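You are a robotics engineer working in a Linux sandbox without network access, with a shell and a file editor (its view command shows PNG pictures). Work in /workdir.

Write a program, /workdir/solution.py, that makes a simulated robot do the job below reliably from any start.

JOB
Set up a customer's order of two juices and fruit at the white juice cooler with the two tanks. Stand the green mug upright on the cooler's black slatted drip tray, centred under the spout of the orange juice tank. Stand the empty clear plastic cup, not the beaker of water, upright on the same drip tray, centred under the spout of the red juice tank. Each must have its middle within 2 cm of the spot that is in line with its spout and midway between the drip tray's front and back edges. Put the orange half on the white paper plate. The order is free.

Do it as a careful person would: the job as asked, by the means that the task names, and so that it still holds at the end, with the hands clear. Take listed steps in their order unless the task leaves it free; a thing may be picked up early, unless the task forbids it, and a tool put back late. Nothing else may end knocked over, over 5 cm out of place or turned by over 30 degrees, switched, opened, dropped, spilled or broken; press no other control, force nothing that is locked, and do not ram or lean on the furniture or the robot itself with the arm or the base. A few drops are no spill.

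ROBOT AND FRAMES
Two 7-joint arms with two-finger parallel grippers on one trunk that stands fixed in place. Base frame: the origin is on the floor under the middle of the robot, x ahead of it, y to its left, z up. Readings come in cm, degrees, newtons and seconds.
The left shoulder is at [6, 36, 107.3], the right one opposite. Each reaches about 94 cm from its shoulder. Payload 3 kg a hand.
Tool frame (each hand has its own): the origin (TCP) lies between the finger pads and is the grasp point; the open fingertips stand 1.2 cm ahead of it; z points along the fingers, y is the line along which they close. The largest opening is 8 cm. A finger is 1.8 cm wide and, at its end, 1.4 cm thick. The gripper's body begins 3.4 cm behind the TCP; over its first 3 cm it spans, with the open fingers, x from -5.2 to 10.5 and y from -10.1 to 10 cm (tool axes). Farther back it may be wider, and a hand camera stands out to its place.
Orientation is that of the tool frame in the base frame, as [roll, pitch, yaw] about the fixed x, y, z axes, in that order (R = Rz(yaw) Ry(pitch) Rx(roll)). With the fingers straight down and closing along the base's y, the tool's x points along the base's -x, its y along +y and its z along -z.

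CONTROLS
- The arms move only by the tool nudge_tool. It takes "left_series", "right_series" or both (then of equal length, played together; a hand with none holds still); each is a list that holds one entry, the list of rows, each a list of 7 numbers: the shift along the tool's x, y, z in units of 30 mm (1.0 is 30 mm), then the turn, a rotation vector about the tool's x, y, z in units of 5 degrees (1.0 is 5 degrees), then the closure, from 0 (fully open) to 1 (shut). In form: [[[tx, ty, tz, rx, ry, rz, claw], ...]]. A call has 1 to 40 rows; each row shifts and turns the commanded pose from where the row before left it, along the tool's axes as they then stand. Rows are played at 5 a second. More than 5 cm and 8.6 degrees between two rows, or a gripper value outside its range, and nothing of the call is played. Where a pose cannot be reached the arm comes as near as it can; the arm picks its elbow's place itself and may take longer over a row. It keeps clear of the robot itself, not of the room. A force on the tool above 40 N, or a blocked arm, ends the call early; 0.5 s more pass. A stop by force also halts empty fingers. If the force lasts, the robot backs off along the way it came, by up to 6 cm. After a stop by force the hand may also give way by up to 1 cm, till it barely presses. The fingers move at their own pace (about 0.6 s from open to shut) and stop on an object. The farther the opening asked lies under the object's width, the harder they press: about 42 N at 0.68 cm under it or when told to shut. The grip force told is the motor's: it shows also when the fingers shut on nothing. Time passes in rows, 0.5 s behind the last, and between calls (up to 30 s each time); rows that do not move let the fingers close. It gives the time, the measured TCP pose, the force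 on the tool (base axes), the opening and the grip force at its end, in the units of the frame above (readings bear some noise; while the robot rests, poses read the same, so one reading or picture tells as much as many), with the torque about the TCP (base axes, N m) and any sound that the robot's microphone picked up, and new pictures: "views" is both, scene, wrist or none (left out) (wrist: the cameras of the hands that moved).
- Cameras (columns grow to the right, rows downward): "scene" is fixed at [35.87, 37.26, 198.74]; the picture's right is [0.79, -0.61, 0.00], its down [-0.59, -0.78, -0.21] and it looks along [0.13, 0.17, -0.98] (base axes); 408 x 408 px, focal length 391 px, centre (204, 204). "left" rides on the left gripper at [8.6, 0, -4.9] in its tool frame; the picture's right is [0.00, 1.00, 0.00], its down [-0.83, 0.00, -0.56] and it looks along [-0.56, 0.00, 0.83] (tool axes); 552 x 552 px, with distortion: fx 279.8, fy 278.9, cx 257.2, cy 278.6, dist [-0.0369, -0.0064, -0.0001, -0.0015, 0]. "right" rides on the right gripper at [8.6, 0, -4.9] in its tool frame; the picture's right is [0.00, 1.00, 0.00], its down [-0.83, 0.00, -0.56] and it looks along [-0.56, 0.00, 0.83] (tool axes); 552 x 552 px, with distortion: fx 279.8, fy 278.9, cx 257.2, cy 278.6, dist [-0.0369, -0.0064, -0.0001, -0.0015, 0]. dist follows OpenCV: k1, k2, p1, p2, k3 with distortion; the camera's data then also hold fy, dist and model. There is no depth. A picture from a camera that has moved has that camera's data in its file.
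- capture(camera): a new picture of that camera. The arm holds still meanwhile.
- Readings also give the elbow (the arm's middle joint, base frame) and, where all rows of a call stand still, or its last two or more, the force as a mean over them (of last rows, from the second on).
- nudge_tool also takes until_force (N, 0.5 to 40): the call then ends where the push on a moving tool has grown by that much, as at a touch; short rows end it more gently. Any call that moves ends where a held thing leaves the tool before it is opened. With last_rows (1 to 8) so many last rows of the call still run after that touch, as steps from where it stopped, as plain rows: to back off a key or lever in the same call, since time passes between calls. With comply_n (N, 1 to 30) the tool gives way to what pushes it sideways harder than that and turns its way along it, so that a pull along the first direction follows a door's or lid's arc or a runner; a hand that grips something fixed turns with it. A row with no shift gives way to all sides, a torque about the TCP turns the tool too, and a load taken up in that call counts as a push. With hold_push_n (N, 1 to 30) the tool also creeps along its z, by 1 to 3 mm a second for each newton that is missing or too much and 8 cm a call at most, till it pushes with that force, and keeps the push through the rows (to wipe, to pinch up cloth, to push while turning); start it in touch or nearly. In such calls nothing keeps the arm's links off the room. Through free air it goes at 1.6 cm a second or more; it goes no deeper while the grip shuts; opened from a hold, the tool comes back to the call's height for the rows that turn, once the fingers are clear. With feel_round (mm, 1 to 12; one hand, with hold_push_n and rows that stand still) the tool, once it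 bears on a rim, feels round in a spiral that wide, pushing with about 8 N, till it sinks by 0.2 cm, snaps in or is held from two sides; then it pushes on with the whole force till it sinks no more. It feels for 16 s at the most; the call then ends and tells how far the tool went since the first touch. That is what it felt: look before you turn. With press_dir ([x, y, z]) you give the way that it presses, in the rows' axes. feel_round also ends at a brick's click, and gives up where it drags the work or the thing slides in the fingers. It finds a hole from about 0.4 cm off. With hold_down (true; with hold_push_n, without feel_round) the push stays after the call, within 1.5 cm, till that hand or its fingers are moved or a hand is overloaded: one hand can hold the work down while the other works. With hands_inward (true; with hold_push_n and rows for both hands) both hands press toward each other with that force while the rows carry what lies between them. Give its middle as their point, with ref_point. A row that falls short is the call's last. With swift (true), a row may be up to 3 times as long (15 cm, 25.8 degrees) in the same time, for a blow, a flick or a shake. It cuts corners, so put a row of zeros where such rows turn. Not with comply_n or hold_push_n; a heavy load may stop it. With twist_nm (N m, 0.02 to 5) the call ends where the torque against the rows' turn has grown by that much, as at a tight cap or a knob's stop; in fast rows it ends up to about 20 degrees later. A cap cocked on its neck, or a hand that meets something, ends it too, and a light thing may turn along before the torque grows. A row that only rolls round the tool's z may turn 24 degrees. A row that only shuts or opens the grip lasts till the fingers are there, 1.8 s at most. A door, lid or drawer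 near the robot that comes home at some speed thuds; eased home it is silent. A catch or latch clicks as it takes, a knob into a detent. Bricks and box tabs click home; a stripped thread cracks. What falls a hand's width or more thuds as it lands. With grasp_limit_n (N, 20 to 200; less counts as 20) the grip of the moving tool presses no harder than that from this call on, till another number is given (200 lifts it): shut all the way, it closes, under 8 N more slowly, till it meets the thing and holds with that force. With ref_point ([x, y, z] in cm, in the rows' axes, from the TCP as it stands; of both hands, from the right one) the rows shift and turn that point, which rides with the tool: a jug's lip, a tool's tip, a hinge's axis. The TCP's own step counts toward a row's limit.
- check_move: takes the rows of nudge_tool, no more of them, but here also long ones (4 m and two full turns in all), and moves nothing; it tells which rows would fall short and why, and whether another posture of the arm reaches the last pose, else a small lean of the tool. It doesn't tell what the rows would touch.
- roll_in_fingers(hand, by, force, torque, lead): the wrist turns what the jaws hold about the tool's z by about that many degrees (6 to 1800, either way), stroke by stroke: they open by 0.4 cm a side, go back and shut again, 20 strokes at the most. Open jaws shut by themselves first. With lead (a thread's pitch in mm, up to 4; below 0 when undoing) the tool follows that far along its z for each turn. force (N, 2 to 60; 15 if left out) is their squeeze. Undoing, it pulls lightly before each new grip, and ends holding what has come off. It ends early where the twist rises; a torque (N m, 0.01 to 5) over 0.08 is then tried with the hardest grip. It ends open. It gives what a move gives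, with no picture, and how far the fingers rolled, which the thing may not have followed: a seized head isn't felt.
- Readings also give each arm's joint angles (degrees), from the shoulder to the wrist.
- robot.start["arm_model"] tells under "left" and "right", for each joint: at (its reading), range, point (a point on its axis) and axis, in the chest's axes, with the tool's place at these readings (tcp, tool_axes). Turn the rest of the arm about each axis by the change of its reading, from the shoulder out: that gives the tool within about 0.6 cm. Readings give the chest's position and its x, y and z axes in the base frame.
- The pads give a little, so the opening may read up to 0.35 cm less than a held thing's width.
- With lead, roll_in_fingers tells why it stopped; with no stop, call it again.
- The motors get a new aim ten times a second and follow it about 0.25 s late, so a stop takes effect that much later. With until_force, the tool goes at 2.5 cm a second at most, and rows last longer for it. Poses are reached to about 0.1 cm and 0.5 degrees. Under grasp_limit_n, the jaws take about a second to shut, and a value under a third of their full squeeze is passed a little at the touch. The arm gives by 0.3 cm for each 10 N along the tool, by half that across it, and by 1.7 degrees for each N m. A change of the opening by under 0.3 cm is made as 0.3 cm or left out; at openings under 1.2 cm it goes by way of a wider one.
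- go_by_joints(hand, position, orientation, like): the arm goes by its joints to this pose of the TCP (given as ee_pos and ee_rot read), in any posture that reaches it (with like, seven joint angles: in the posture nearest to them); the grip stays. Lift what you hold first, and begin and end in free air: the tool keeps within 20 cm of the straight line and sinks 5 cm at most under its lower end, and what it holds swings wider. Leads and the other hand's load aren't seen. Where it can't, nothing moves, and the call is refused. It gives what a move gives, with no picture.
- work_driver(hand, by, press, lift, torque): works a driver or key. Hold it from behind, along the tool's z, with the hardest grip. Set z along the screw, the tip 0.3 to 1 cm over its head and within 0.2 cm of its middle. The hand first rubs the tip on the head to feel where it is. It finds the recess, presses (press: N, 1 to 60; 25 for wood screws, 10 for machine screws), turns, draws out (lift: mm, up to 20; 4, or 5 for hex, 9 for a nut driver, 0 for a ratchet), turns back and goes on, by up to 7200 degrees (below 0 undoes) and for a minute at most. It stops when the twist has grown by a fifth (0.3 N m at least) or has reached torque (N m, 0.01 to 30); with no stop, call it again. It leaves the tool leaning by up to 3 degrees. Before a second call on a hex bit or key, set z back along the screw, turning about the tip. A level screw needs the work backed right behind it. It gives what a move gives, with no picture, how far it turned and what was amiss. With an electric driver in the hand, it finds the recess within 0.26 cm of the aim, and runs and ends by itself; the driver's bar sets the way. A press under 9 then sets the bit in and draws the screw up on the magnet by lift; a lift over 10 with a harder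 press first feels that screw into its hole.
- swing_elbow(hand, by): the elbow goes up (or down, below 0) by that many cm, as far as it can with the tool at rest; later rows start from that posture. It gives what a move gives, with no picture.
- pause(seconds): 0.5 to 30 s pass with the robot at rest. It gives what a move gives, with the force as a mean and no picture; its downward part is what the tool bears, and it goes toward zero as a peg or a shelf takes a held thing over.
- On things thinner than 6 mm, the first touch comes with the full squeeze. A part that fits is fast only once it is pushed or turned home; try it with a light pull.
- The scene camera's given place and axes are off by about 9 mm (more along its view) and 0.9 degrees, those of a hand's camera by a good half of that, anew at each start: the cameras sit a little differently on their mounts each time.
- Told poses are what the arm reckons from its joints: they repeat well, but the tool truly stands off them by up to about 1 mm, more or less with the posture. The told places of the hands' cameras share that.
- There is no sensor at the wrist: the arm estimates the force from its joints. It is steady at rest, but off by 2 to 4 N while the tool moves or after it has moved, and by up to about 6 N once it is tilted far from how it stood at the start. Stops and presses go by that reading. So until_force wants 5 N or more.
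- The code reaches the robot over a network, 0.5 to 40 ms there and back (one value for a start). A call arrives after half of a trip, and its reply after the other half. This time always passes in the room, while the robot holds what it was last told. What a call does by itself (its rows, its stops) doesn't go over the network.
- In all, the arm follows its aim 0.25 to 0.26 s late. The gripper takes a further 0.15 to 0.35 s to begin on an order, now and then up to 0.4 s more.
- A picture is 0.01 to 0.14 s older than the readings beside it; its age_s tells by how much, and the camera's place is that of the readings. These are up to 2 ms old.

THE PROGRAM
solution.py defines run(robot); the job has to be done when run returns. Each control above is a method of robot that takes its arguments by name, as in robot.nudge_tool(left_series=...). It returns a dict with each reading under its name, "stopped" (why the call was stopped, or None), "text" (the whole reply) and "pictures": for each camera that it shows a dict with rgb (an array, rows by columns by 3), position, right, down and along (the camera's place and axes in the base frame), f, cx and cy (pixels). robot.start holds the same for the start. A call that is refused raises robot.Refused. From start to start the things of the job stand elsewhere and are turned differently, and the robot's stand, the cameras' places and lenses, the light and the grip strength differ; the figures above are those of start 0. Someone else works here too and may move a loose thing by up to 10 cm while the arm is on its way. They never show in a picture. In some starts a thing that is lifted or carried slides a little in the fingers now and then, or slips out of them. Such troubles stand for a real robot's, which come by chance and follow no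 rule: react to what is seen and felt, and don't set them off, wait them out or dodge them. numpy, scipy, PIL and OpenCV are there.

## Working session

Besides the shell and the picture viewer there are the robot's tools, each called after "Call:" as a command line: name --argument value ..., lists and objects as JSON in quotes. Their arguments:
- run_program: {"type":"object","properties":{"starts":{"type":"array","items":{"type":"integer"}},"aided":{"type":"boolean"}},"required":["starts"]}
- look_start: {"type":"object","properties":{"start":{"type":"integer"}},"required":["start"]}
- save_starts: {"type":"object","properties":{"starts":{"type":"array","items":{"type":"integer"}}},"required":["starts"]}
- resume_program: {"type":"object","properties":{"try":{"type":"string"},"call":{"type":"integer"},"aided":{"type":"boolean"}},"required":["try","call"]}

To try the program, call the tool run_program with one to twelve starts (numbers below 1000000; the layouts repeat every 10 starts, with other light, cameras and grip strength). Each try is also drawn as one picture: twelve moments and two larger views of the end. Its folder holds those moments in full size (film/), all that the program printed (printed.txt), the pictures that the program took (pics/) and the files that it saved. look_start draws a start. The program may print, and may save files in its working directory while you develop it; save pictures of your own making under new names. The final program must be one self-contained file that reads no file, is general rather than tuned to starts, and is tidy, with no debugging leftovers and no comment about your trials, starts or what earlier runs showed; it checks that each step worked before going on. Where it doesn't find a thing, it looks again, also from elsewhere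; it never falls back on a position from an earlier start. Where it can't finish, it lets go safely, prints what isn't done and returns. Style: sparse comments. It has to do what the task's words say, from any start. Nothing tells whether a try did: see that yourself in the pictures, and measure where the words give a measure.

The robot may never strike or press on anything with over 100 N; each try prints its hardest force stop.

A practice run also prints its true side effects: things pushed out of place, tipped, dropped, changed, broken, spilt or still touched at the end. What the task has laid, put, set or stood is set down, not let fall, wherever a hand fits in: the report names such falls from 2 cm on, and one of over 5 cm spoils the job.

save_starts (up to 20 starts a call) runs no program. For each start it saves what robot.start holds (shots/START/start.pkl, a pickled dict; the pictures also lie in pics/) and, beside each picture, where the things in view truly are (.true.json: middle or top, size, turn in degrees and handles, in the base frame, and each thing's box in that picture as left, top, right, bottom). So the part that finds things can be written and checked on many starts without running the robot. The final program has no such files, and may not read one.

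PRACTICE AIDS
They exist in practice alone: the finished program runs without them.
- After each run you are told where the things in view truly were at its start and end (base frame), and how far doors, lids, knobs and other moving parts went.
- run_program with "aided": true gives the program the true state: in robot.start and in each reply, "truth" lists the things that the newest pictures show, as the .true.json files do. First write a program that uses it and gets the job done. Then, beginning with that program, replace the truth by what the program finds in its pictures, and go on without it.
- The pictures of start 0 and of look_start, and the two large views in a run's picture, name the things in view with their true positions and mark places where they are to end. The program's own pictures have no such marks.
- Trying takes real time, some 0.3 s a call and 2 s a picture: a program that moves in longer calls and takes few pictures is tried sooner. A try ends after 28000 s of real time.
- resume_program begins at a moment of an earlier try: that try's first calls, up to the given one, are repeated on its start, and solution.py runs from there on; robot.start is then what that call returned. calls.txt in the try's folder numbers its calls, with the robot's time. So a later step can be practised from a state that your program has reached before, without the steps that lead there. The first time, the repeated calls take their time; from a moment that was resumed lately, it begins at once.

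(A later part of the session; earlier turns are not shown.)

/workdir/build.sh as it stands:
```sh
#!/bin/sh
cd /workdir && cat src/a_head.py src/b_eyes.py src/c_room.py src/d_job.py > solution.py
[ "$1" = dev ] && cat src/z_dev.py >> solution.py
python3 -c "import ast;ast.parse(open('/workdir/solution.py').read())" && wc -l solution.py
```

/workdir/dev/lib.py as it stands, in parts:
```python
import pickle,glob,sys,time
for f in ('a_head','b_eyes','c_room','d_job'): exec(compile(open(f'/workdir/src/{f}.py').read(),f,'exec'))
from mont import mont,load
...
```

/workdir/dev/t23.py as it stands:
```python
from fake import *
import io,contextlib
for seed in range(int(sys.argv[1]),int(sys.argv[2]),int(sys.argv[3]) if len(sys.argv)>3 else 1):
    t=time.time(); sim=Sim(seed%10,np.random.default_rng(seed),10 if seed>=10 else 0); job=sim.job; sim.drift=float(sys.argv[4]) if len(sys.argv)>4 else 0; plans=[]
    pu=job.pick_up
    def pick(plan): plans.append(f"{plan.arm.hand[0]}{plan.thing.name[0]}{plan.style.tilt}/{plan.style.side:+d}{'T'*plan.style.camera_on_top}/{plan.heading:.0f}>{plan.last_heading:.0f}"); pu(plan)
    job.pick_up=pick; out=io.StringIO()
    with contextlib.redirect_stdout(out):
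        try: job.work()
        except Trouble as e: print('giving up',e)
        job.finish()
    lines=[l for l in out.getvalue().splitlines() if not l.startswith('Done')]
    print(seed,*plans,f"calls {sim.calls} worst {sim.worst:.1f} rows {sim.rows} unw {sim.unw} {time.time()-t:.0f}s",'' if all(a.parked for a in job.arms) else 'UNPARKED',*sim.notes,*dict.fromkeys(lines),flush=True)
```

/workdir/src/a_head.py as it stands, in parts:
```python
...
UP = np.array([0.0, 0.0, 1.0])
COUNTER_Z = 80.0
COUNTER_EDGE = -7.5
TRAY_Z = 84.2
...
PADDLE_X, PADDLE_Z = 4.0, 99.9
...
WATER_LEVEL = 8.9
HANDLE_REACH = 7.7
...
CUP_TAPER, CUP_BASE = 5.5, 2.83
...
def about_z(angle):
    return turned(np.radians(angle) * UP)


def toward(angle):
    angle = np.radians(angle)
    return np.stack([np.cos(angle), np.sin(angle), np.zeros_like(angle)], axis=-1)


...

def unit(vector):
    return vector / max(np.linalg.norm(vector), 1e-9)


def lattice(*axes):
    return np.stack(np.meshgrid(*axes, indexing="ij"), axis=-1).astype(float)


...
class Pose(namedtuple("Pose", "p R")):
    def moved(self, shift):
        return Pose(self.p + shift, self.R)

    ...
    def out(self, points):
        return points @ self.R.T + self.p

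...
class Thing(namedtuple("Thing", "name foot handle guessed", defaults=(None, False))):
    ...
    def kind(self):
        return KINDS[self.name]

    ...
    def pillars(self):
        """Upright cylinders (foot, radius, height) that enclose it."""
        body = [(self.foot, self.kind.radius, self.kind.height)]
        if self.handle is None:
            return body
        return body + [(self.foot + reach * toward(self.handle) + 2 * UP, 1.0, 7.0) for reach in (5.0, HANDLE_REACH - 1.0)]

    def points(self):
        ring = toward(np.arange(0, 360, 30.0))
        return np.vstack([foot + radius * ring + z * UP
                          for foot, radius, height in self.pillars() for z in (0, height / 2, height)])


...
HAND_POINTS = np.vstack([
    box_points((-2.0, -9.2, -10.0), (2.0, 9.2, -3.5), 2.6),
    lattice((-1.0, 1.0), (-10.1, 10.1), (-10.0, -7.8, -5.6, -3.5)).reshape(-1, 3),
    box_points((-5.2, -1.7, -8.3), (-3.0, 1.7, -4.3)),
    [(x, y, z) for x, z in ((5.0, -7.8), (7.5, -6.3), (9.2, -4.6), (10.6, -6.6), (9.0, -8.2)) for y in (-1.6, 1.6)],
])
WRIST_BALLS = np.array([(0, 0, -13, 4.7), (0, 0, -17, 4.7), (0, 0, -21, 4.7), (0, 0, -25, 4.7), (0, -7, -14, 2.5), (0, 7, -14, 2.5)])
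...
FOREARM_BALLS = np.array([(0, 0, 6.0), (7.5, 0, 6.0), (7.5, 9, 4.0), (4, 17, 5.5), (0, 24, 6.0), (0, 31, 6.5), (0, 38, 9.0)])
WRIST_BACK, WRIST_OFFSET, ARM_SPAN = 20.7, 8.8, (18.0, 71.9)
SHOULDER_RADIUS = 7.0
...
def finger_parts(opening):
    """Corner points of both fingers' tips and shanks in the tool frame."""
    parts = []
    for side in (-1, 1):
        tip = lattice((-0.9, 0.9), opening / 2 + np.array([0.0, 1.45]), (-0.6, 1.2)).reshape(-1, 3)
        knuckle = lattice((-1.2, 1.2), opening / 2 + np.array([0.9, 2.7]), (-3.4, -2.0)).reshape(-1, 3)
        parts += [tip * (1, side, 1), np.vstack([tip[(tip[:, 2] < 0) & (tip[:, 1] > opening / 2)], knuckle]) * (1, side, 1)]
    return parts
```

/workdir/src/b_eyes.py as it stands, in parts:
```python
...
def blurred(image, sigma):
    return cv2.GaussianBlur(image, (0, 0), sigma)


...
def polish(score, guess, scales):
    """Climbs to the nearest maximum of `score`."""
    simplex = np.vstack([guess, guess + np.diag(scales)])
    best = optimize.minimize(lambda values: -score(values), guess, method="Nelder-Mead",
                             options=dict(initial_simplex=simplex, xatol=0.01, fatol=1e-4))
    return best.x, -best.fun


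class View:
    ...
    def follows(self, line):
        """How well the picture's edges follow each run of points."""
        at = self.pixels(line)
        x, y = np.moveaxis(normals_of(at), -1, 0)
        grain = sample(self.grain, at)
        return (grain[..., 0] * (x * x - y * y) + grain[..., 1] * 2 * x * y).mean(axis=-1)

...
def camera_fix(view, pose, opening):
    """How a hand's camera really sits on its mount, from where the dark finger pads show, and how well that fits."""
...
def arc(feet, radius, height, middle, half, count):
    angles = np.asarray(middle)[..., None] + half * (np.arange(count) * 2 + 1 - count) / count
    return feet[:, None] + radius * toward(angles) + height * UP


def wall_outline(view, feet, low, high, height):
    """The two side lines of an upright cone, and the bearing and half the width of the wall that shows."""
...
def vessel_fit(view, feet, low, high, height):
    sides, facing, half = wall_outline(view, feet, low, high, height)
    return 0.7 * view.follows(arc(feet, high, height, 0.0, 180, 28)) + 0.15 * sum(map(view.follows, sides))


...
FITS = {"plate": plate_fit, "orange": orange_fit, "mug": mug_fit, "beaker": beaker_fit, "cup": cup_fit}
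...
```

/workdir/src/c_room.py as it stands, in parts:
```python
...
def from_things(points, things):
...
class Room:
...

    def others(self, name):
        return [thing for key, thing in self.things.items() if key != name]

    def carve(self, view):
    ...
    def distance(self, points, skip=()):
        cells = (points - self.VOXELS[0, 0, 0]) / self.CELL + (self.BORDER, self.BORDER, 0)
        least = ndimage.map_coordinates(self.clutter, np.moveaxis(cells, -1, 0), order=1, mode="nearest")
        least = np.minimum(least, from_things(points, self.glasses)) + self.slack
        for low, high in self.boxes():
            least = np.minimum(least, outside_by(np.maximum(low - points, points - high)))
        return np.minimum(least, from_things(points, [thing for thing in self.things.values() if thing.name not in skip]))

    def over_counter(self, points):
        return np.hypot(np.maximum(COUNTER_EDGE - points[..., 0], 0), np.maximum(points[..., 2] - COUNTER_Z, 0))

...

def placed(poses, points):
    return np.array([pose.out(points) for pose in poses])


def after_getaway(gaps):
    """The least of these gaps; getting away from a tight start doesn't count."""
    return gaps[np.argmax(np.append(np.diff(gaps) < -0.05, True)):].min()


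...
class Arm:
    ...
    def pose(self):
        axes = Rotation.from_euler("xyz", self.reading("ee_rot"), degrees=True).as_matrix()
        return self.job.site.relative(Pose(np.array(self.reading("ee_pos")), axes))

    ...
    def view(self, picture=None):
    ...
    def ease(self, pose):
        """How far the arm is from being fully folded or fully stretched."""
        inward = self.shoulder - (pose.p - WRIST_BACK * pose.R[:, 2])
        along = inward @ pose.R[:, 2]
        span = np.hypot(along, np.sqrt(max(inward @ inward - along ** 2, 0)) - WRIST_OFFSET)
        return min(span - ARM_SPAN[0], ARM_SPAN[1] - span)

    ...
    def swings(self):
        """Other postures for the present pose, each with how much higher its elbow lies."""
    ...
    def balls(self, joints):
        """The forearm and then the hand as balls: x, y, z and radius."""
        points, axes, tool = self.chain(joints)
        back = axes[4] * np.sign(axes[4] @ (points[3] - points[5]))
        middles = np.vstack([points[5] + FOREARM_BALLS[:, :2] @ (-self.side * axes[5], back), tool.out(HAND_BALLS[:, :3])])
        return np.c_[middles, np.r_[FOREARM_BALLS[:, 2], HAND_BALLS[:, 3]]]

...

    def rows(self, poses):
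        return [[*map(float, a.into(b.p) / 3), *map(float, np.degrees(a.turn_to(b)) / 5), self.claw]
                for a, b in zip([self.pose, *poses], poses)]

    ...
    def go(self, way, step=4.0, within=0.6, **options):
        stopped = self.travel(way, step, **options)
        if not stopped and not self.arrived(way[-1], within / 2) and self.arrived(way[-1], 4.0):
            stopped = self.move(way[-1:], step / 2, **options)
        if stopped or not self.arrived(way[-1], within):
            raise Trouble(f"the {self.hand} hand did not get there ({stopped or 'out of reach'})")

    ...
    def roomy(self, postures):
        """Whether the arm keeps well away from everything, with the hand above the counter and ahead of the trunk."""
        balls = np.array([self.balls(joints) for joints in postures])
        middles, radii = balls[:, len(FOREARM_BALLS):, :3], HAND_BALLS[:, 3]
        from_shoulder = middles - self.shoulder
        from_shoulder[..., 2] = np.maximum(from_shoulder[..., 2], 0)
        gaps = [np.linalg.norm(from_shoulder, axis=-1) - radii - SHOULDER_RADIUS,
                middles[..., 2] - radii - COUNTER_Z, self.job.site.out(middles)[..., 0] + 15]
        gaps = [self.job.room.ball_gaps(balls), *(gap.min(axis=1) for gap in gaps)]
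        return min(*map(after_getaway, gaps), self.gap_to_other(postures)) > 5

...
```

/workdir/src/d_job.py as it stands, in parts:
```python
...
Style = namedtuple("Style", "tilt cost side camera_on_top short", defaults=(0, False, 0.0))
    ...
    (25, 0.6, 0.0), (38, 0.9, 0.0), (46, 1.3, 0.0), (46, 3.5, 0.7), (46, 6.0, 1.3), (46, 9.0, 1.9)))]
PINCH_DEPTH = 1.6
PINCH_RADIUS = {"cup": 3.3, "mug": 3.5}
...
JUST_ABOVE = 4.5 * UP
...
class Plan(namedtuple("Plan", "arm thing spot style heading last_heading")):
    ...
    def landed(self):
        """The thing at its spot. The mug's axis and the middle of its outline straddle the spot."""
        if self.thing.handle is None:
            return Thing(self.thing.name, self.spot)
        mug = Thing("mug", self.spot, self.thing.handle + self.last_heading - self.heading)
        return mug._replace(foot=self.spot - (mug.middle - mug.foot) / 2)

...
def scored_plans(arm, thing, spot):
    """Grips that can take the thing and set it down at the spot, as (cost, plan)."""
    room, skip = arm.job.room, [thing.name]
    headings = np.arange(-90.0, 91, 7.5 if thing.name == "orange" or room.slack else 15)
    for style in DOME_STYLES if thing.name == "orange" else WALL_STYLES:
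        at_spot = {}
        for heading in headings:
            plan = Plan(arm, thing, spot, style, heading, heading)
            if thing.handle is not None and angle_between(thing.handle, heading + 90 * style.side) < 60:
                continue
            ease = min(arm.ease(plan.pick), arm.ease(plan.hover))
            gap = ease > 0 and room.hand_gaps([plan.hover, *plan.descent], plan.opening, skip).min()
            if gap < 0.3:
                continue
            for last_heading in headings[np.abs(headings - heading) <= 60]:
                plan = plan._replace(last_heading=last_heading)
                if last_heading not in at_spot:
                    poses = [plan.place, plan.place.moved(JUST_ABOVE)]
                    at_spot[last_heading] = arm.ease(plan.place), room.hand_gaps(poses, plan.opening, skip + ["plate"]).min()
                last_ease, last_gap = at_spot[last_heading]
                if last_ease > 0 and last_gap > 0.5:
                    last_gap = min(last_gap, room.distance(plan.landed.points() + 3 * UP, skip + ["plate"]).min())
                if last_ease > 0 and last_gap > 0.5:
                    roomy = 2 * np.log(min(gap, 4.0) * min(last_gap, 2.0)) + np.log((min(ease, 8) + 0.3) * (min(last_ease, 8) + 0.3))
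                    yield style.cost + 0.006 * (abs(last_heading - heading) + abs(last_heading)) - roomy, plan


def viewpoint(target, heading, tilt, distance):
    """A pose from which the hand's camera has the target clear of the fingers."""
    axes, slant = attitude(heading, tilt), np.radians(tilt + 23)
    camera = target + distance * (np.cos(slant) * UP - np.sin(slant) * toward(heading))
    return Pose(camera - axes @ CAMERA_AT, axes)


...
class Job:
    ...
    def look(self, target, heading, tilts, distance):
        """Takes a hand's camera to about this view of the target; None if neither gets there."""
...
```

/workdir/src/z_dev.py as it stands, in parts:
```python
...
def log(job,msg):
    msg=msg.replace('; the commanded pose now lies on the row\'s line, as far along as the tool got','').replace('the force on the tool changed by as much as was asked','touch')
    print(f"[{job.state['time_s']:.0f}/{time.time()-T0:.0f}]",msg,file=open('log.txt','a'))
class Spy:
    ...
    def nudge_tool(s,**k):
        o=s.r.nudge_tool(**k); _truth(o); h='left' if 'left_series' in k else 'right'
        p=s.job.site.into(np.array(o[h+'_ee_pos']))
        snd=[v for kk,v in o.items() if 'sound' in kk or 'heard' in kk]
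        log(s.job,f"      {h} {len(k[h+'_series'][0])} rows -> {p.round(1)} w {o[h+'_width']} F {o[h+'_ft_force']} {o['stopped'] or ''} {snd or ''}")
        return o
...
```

```bash
cd /workdir && ./build.sh && python3 - <<'E'
import ast,re,collections
s=open('solution.py').read(); t=ast.parse(s)
defs=[]
for n in ast.walk(t):
    if isinstance(n,(ast.FunctionDef,ast.ClassDef)): defs.append(n.name)
for n in t.body:
    if isinstance(n,ast.Assign):
        defs+=[x.id for tg in n.targets for x in ast.walk(tg) if isinstance(x,ast.Name)]
    if isinstance(n,(ast.Import,ast.ImportFrom)): defs+=[a.asname or a.name for a in n.names]
for d in defs:
    if len(re.findall(r'\b'+d+r'\b',s))<2: print('unused',d)
L=[len(l) for l in s.splitlines()]
print(len(L),collections.Counter((l>120,l>130) for l in L),max(L))
for f in ast.walk(t):
    if isinstance(f,ast.FunctionDef):
        st={x.id for x in ast.walk(f) if isinstance(x,ast.Name) and isinstance(x.ctx,ast.Store)}|{a.arg for a in f.args.args}
        ld={x.id for x in ast.walk(f) if isinstance(x,ast.Name) and isinstance(x.ctx,ast.Load)}
        if st-ld-{'_','self'}: print(f.name,st-ld-{'_','self'})
E
awk 'length>120{print FILENAME":"FNR": "$0}' src/[a-d]_*.py
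```

```text
1434 solution.py
unused unit
1434 Counter({(False, False): 1400, (True, False): 31, (True, True): 3}) 133
vessel_fit {'half', 'facing'}
src/a_head.py:135:     """`foot` is the middle of the underside, `handle` the bearing of the mug's handle, `guessed` if that hasn't shown."""
src/a_head.py:144:         return self.foot if self.handle is None else self.foot + (HANDLE_REACH - self.kind.radius) / 2 * toward(self.handle)
src/a_head.py:151:         return body + [(self.foot + reach * toward(self.handle) + 2 * UP, 1.0, 7.0) for reach in (5.0, HANDLE_REACH - 1.0)]
src/a_head.py:171: WRIST_BALLS = np.array([(0, 0, -13, 4.7), (0, 0, -17, 4.7), (0, 0, -21, 4.7), (0, 0, -25, 4.7), (0, -7, -14, 2.5), (0, 7, -14, 2.5)])
src/a_head.py:174: FOREARM_BALLS = np.array([(0, 0, 6.0), (7.5, 0, 6.0), (7.5, 9, 4.0), (4, 17, 5.5), (0, 24, 6.0), (0, 31, 6.5), (0, 38, 9.0)])
src/a_head.py:187:         parts += [tip * (1, side, 1), np.vstack([tip[(tip[:, 2] < 0) & (tip[:, 1] > opening / 2)], knuckle]) * (1, side, 1)]
src/b_eyes.py:92:         return cv2.polylines(cv2.fillConvexPoly(np.ones_like(self.free), outline, 0), [outline], True, 0, 2 * margin + 1)
src/b_eyes.py:136:         strength = np.max([np.linalg.norm(blurred(ripple[..., None] * wave, 5)[::4, ::4], axis=2) for ripple in ripples], 0)
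src/b_eyes.py:148:     edges = [((back, -16, TRAY_Z), (back, 16, TRAY_Z), (0.4, 0, 0)), ((-back, -16, TRAY_Z), (-back, 16, TRAY_Z), (0.3, 0, 0))]
src/b_eyes.py:153:         edges += [((PADDLE_X, y + 1.1 * way, PADDLE_Z + 0.5), (PADDLE_X, y + 1.1 * way, PADDLE_Z + 3), (0, 0.4 * way, 0))
src/b_eyes.py:217:         return 0.5 * edges + 0.1 * sum(map(view.follows, sides)) + 0.3 * view.follows(arc(feet, CUP_BASE, 0.0, facing, 75, 10))
src/b_eyes.py:236:     return (0.5 * vessel_fit(view, feet, CUP_BASE, ring, height) + 0.25 * view.follows(arc(feet, 3.3, WATER_LEVEL, 0.0, 180, 20))
src/b_eyes.py:254:     inside, outside = (sample(view.shade, view.pixels(arc(feet, ring + way, height, 0.0, 180, 32))) for way in (-0.6, 0.6))
src/b_eyes.py:339:             place, top = polish(lambda xy: FITS[name](view, np.array([[*xy, z]]))[0], feet[fit.argmax(), :2], (0.1, 0.1))
src/c_room.py:22:     VOXELS = lattice(np.arange(COUNTER_EDGE + 3, 63, CELL), np.arange(24, 116, CELL), np.arange(COUNTER_Z + 0.5, 106, CELL))
src/c_room.py:63:         cells = np.where(standing, 0.5 - ndimage.distance_transform_edt(standing), ndimage.distance_transform_edt(~standing) - 0.5)
src/c_room.py:76:         return np.minimum(least, from_things(points, [thing for thing in self.things.values() if thing.name not in skip]))
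src/c_room.py:82:         return (np.minimum(self.distance(balls[..., :3]), self.over_counter(balls[..., :3])) - balls[..., 3]).min(axis=-1)
src/c_room.py:89:                           np.minimum(self.distance(wrist, skip), self.over_counter(wrist)) - WRIST_BALLS[:, 3]]).min(axis=1)
src/c_room.py:141:             self.fix, self.fix_fit = max((self.fix, self.fix_fit), camera_fix(view, self.pose, opening), key=lambda f: f[1])
src/c_room.py:212:         middles = np.vstack([points[5] + FOREARM_BALLS[:, :2] @ (-self.side * axes[5], back), tool.out(HAND_BALLS[:, :3])])
src/c_room.py:216:         return after_getaway(self.job.room.ball_gaps(np.array([self.balls(joints)[:len(FOREARM_BALLS)] for joints in postures])))
src/c_room.py:224:         own, other = np.array([self.balls(joints) for joints in postures])[:, :, None], self.other.balls(self.other.joints)
src/c_room.py:225:         return after_getaway((np.linalg.norm(own[..., :3] - other[:, :3], axis=-1) - own[..., 3] - other[:, 3]).min(axis=(1, 2)))
src/c_room.py:245:                 self.job.state = self.job.robot.nudge_tool(**{f"{self.hand}_series": [rows[first:first + 40]]}, **options)
src/c_room.py:257:         """Follows a long way. The arm picks its own posture, so the less room the forearm has, the oftener that is checked."""
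src/c_room.py:276:                    for rise, joints in self.swings() if self.forearm_gap([joints]) > 2 and self.gap_to_other([joints]) > 5]
src/d_job.py:6: WALL_STYLES = [Style(tilt, cost, side) for tilt, cost in ((30, 0.0), (22, 0.4), (38, 0.8), (46, 2.5)) for side in (1, -1)]
src/d_job.py:7: DOME_STYLES = [Style(0, 0.0), Style(18, 0.3), *(Style(tilt, cost, camera_on_top=True, short=short) for tilt, cost, short in (
src/d_job.py:34:     """Lines from start to end, each with a height to carry at; short and low ones that stay over the counter come first."""
src/d_job.py:105:         frames = [Pose(np.array([np.interp(s, marks, line[:, 0]), np.interp(s, marks, line[:, 1]), 0]), about_z(turn * s))
src/d_job.py:150:                     at_spot[last_heading] = arm.ease(plan.place), room.hand_gaps(poses, plan.opening, skip + ["plate"]).min()
src/d_job.py:155:                     roomy = 2 * np.log(min(gap, 4.0) * min(last_gap, 2.0)) + np.log((min(ease, 8) + 0.3) * (min(last_ease, 8) + 0.3))
src/d_job.py:233:             views += filter(None, [self.look((x, y, COUNTER_Z), heading, (0, 15, 30), 45) for x, y, heading in stations])
```

```bash
cd /workdir && rm -rf src_v3 && cp -r src src_v3 && cat > dev/sub.py <<'E'
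A,B,C,D,Z=['/workdir/src/'+n+'.py' for n in('a_head','b_eyes','c_room','d_job','z_dev')]
def sub(f,a,b):
    s=open(f).read(); assert s.count(a)==1,(f,a,s.count(a)); open(f,'w').write(s.replace(a,b))
def between(f,a,b,new):
    s=open(f).read(); i=s.index(a); j=s.index(b,i); open(f,'w').write(s[:i]+new+s[j:])
E
cd dev && python3 - <<'E'
from sub import *
between(A,'def unit(','def lattice(','')
sub(A,'''`handle` the bearing of the mug's handle, `guessed` if that hasn't shown."""''','''`handle` the bearing of the mug's handle, which may be `guessed`."""''')
sub(A,'''        return self.foot if self.handle is None else self.foot + (HANDLE_REACH - self.kind.radius) / 2 * toward(self.handle)
''','''        if self.handle is None:
            return self.foot
        return self.foot + (HANDLE_REACH - self.kind.radius) / 2 * toward(self.handle)
''')
sub(A,"+ 2 * UP, 1.0, 7.0) for reach in (5.0, HANDLE_REACH - 1.0)]","+ 2 * UP, 1.0, 7.0) for reach in (5, HANDLE_REACH - 1)]")
between(A,'WRIST_BALLS =','WRIST_BACK,','''WRIST_BALLS = np.array([*((0, 0, z, 4.7) for z in (-13, -17, -21, -25)), (0, -7, -14, 2.5), (0, 7, -14, 2.5)])
HAND_BALLS = np.array([(0, 0, -2, 5.0), (0, -7, -6.5, 4.5), (0, 7, -6.5, 4.5), (7.5, 0, -6.5, 4.0), (0, 0, -12, 6.0)])
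# The forearm as balls: how far inward along the sixth joint's axis, how far back from the wrist, and the radius.
FOREARM_BALLS = np.array([(0, 0, 6), (7.5, 0, 6), (7.5, 9, 4), (4, 17, 5.5), (0, 24, 6), (0, 31, 6.5), (0, 38, 9)])
''')
between(A,'    parts = []\n','    return parts','''    tip = lattice((-0.9, 0.9), opening / 2 + np.array([0.0, 1.45]), (-0.6, 1.2)).reshape(-1, 3)
    knuckle = lattice((-1.2, 1.2), opening / 2 + np.array([0.9, 2.7]), (-3.4, -2.0)).reshape(-1, 3)
    shank = np.vstack([tip[(tip[:, 2] < 0) & (tip[:, 1] > opening / 2)], knuckle])
''')
sub(A,'    return parts','    return [part * (1, side, 1) for side in (-1, 1) for part in (tip, shank)]')
sub(B,'''        return cv2.polylines(cv2.fillConvexPoly(np.ones_like(self.free), outline, 0), [outline], True, 0, 2 * margin + 1)
''','''        mask = cv2.fillConvexPoly(np.ones_like(self.free), outline, 0)
        return cv2.polylines(mask, [outline], True, 0, 2 * margin + 1)
''')
sub(B,'''        strength = np.max([np.linalg.norm(blurred(ripple[..., None] * wave, 5)[::4, ::4], axis=2) for ripple in ripples], 0)
''','''        echoes = [blurred(ripple[..., None] * wave, 5)[::4, ::4] for ripple in ripples]
        strength = np.linalg.norm(echoes, axis=-1).max(axis=0)
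''')
sub(B,'''(0.4, 0, 0)), ((-back, -16, TRAY_Z)''','''(0.4, 0, 0)),
             ((-back, -16, TRAY_Z)''')
sub(B,'''        edges += [((PADDLE_X, y + 1.1 * way, PADDLE_Z + 0.5), (PADDLE_X, y + 1.1 * way, PADDLE_Z + 3), (0, 0.4 * way, 0))
                  for way in (1, -1)]
''','''        edges += [((PADDLE_X, y + flank, PADDLE_Z + 0.5), (PADDLE_X, y + flank, PADDLE_Z + 3), (0, lighter, 0))
                  for flank, lighter in ((1.1, 0.4), (-1.1, -0.4))]
''')
sub(B,'''    sides, facing, half = wall_outline(view, feet, low, high, height)
    return 0.7''','''    sides = wall_outline(view, feet, low, high, height)[0]
    return 0.7''')
sub(B,'''        return 0.5 * edges + 0.1 * sum(map(view.follows, sides)) + 0.3 * view.follows(arc(feet, CUP_BASE, 0.0, facing, 75, 10))
''','''        base = view.follows(arc(feet, CUP_BASE, 0.0, facing, 75, 10))
        return 0.5 * edges + 0.1 * sum(map(view.follows, sides)) + 0.3 * base
''')
sub(B,'''    return (0.5 * vessel_fit(view, feet, CUP_BASE, ring, height) + 0.25 * view.follows(arc(feet, 3.3, WATER_LEVEL, 0.0, 180, 20))
            + 0.2 * view.follows(arc(feet, CUP_BASE, 0.0, facing, 75, 8)) + 0.25 * water)
''','''    level = view.follows(arc(feet, 3.3, WATER_LEVEL, 0.0, 180, 20))
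    base = view.follows(arc(feet, CUP_BASE, 0.0, facing, 75, 8))
    return 0.5 * vessel_fit(view, feet, CUP_BASE, ring, height) + 0.25 * level + 0.2 * base + 0.25 * water
''')
sub(B,'''height, 0.0, 180, 32))) for way in (-0.6, 0.6))''','''height, 0.0, 180, 32)))
                       for way in (-0.6, 0.6))''')
sub(B,'''            place, top = polish(lambda xy: FITS[name](view, np.array([[*xy, z]]))[0], feet[fit.argmax(), :2], (0.1, 0.1))
''','''            guess = feet[fit.argmax(), :2]
            place, top = polish(lambda xy: FITS[name](view, np.array([[*xy, z]]))[0], guess, (0.1, 0.1))
''')
sub(C,'''np.arange(24, 116, CELL), np.arange(COUNTER_Z''','''np.arange(24, 116, CELL),
                     np.arange(COUNTER_Z''')
sub(C,'''        cells = np.where(standing, 0.5 - ndimage.distance_transform_edt(standing), ndimage.distance_transform_edt(~standing) - 0.5)
        self.clutter = self.CELL * cells
''','''        inside, outside = ndimage.distance_transform_edt(standing), ndimage.distance_transform_edt(~standing)
        self.clutter = self.CELL * np.where(standing, 0.5 - inside, outside - 0.5)
''')
sub(C,'''        return np.minimum(least, from_things(points, [thing for thing in self.things.values() if thing.name not in skip]))
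''','''        return np.minimum(least, from_things(points, self.others(*skip)))
''')
sub(C,'''    def others(self, name):
        return [thing for key, thing in self.things.items() if key != name]
''','''    def others(self, *names):
        return [thing for name, thing in self.things.items() if name not in names]
''')
between(C,'    def over_counter(','def placed(','''    def gaps(self, points, skip=()):
        """Distances as above, or to the counter itself."""
        counter = np.hypot(np.maximum(COUNTER_EDGE - points[..., 0], 0), np.maximum(points[..., 2] - COUNTER_Z, 0))
        return np.minimum(self.distance(points, skip), counter)

    def ball_gaps(self, balls):
        return (self.gaps(balls[..., :3]) - balls[..., 3]).min(axis=-1)

    def hand_gaps(self, poses, opening, skip=()):
        """The gap that the hand keeps at each pose."""
        return np.hstack([self.distance(placed(poses, np.vstack(finger_parts(opening))), skip),
                          self.gaps(placed(poses, HAND_POINTS), skip),
                          self.gaps(placed(poses, WRIST_BALLS[:, :3]), skip) - WRIST_BALLS[:, 3]]).min(axis=1)


''')
sub(C,'''            self.fix, self.fix_fit = max((self.fix, self.fix_fit), camera_fix(view, self.pose, opening), key=lambda f: f[1])
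''','''            fix, fit = camera_fix(view, self.pose, opening)
            if fit > self.fix_fit:
                self.fix, self.fix_fit = fix, fit
''')
sub(C,'''        middles = np.vstack([points[5] + FOREARM_BALLS[:, :2] @ (-self.side * axes[5], back), tool.out(HAND_BALLS[:, :3])])
        return np.c_[middles, np.r_''','''        forearm = points[5] + FOREARM_BALLS[:, :2] @ (-self.side * axes[5], back)
        return np.c_[np.vstack([forearm, tool.out(HAND_BALLS[:, :3])]), np.r_''')
sub(C,'''        return after_getaway(self.job.room.ball_gaps(np.array([self.balls(joints)[:len(FOREARM_BALLS)] for joints in postures])))
''','''        balls = np.array([self.balls(joints) for joints in postures])
        return after_getaway(self.job.room.ball_gaps(balls[:, :len(FOREARM_BALLS)]))
''')
between(C,'        own, other = np.array','    def rows(','''        own = np.array([self.balls(joints) for joints in postures])[:, :, None]
        other = self.other.balls(self.other.joints)
        gaps = np.linalg.norm(own[..., :3] - other[:, :3], axis=-1) - own[..., 3] - other[:, 3]
        return after_getaway(gaps.min(axis=(1, 2)))

''')
sub(C,'''            try:
                self.job.state = self.job.robot.nudge_tool(**{f"{self.hand}_series": [rows[first:first + 40]]}, **options)
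''','''            options[f"{self.hand}_series"] = [rows[first:first + 40]]
            try:
                self.job.state = self.job.robot.nudge_tool(**options)
''')
sub(C,'''"""Follows a long way. The arm picks its own posture, so the less room the forearm has, the oftener that is checked."""''','''"""Follows a long way. The arm picks its own posture, so the forearm's room is checked on the go."""''')
sub(C,'''                   for rise, joints in self.swings() if self.forearm_gap''','''                   for rise, joints in self.swings()
                   if self.forearm_gap''')
between(D,'WALL_STYLES =','PINCH_DEPTH =','''WALL_STYLES = [Style(tilt, cost, side) for tilt, cost in ((30, 0), (22, 0.4), (38, 0.8), (46, 2.5)) for side in (1, -1)]
DOME_STYLES = [Style(0, 0.0), Style(18, 0.3)]
DOME_STYLES += [Style(tilt, cost, camera_on_top=True) for tilt, cost in ((25, 0.6), (38, 0.9), (46, 1.3))]
DOME_STYLES += [Style(46, cost, camera_on_top=True, short=short) for short, cost in ((0.7, 3.5), (1.3, 6), (1.9, 9))]
''')
sub(D,'''"""Lines from start to end, each with a height to carry at; short and low ones that stay over the counter come first."""''','''"""Lines from start to end with heights to carry at; short, low ones that stay over the counter come first."""''')
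sub(D,'''        frames = [Pose(np.array([np.interp(s, marks, line[:, 0]), np.interp(s, marks, line[:, 1]), 0]), about_z(turn * s))
                  for s in gone]
''','''        xs, ys = (np.interp(gone, marks, column) for column in line.T)
        frames = [Pose(np.array([x, y, 0]), about_z(turn * far)) for x, y, far in zip(xs, ys, gone)]
''')
between(D,'                if last_heading not in at_spot:','def viewpoint(','''                if last_heading not in at_spot:
                    gaps = room.hand_gaps([plan.place, plan.place.moved(JUST_ABOVE)], plan.opening, skip + ["plate"])
                    at_spot[last_heading] = arm.ease(plan.place), gaps.min()
                last_ease, last_gap = at_spot[last_heading]
                if last_ease > 0 and last_gap > 0.5:
                    last_gap = min(last_gap, room.distance(plan.landed.points() + 3 * UP, skip + ["plate"]).min())
                if last_ease > 0 and last_gap > 0.5:
                    roomy = 2 * np.log(min(gap, 4.0) * min(last_gap, 2.0))
                    easy = np.log((min(ease, 8) + 0.3) * (min(last_ease, 8) + 0.3))
                    yield style.cost + 0.006 * (abs(last_heading - heading) + abs(last_heading)) - roomy - easy, plan


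''')
sub(D,'''            views += filter(None, [self.look((x, y, COUNTER_Z), heading, (0, 15, 30), 45) for x, y, heading in stations])
''','''            views += filter(None, [self.look((x, y, COUNTER_Z), turn, (0, 15, 30), 45) for x, y, turn in stations])
''')
E
cd .. && ./build.sh dev && awk 'length>120{print FILENAME":"FNR": "$0}' src/[a-d]_*.py; cd dev; OMP_NUM_THREADS=1 timeout 560 python3 t23.py 0 10 2>&1 | cut -c1-200
```

```text
1546 solution.py
0 lc30/+1/0>15 lm30/+1/15>30 lo0/+0/8>0 calls 57 worst 6.1 rows 379 unw 1 6s 
1 rc38/-1/-30>-30 rm30/+1/30>30 lo25/+0T/8>0 calls 61 worst 7.7 rows 472 unw 4 9s 
2 lc30/+1/15>15 lm30/+1/15>30 lo18/+0/0>0 calls 55 worst 6.5 rows 381 unw 2 6s 
3 rc30/+1/15>15 lm30/+1/0>15 lo25/+0T/-8>-8 calls 64 worst 8.2 rows 486 unw 4 7s 
4 rc30/+1/-30>15 lm38/-1/-75>-45 lo25/+0T/-30>-30 calls 66 worst 8.4 rows 472 unw 4 9s 
5 rc30/+1/15>15 lm30/+1/15>30 lo46/+0T/-30>-22 calls 64 worst 5.3 rows 463 unw 4 6s 
6 rc38/-1/-60>-30 lm30/+1/15>30 lo18/+0/0>0 calls 62 worst 4.5 rows 449 unw 3 8s 
7 rc30/-1/-30>-15 lm30/+1/15>30 lo0/+0/22>22 calls 67 worst 4.5 rows 428 unw 8 12s  far unwind far unwind far unwind far unwind far unwind far unwind
8 rc30/-1/0>-15 lm30/+1/15>15 lo0/+0/0>0 calls 63 worst 5.2 rows 428 unw 4 7s 
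9 rc30/+1/-15>15 lm30/+1/30>30 lo25/+0T/30>0 calls 63 worst 6.0 rows 455 unw 5 6s 
```

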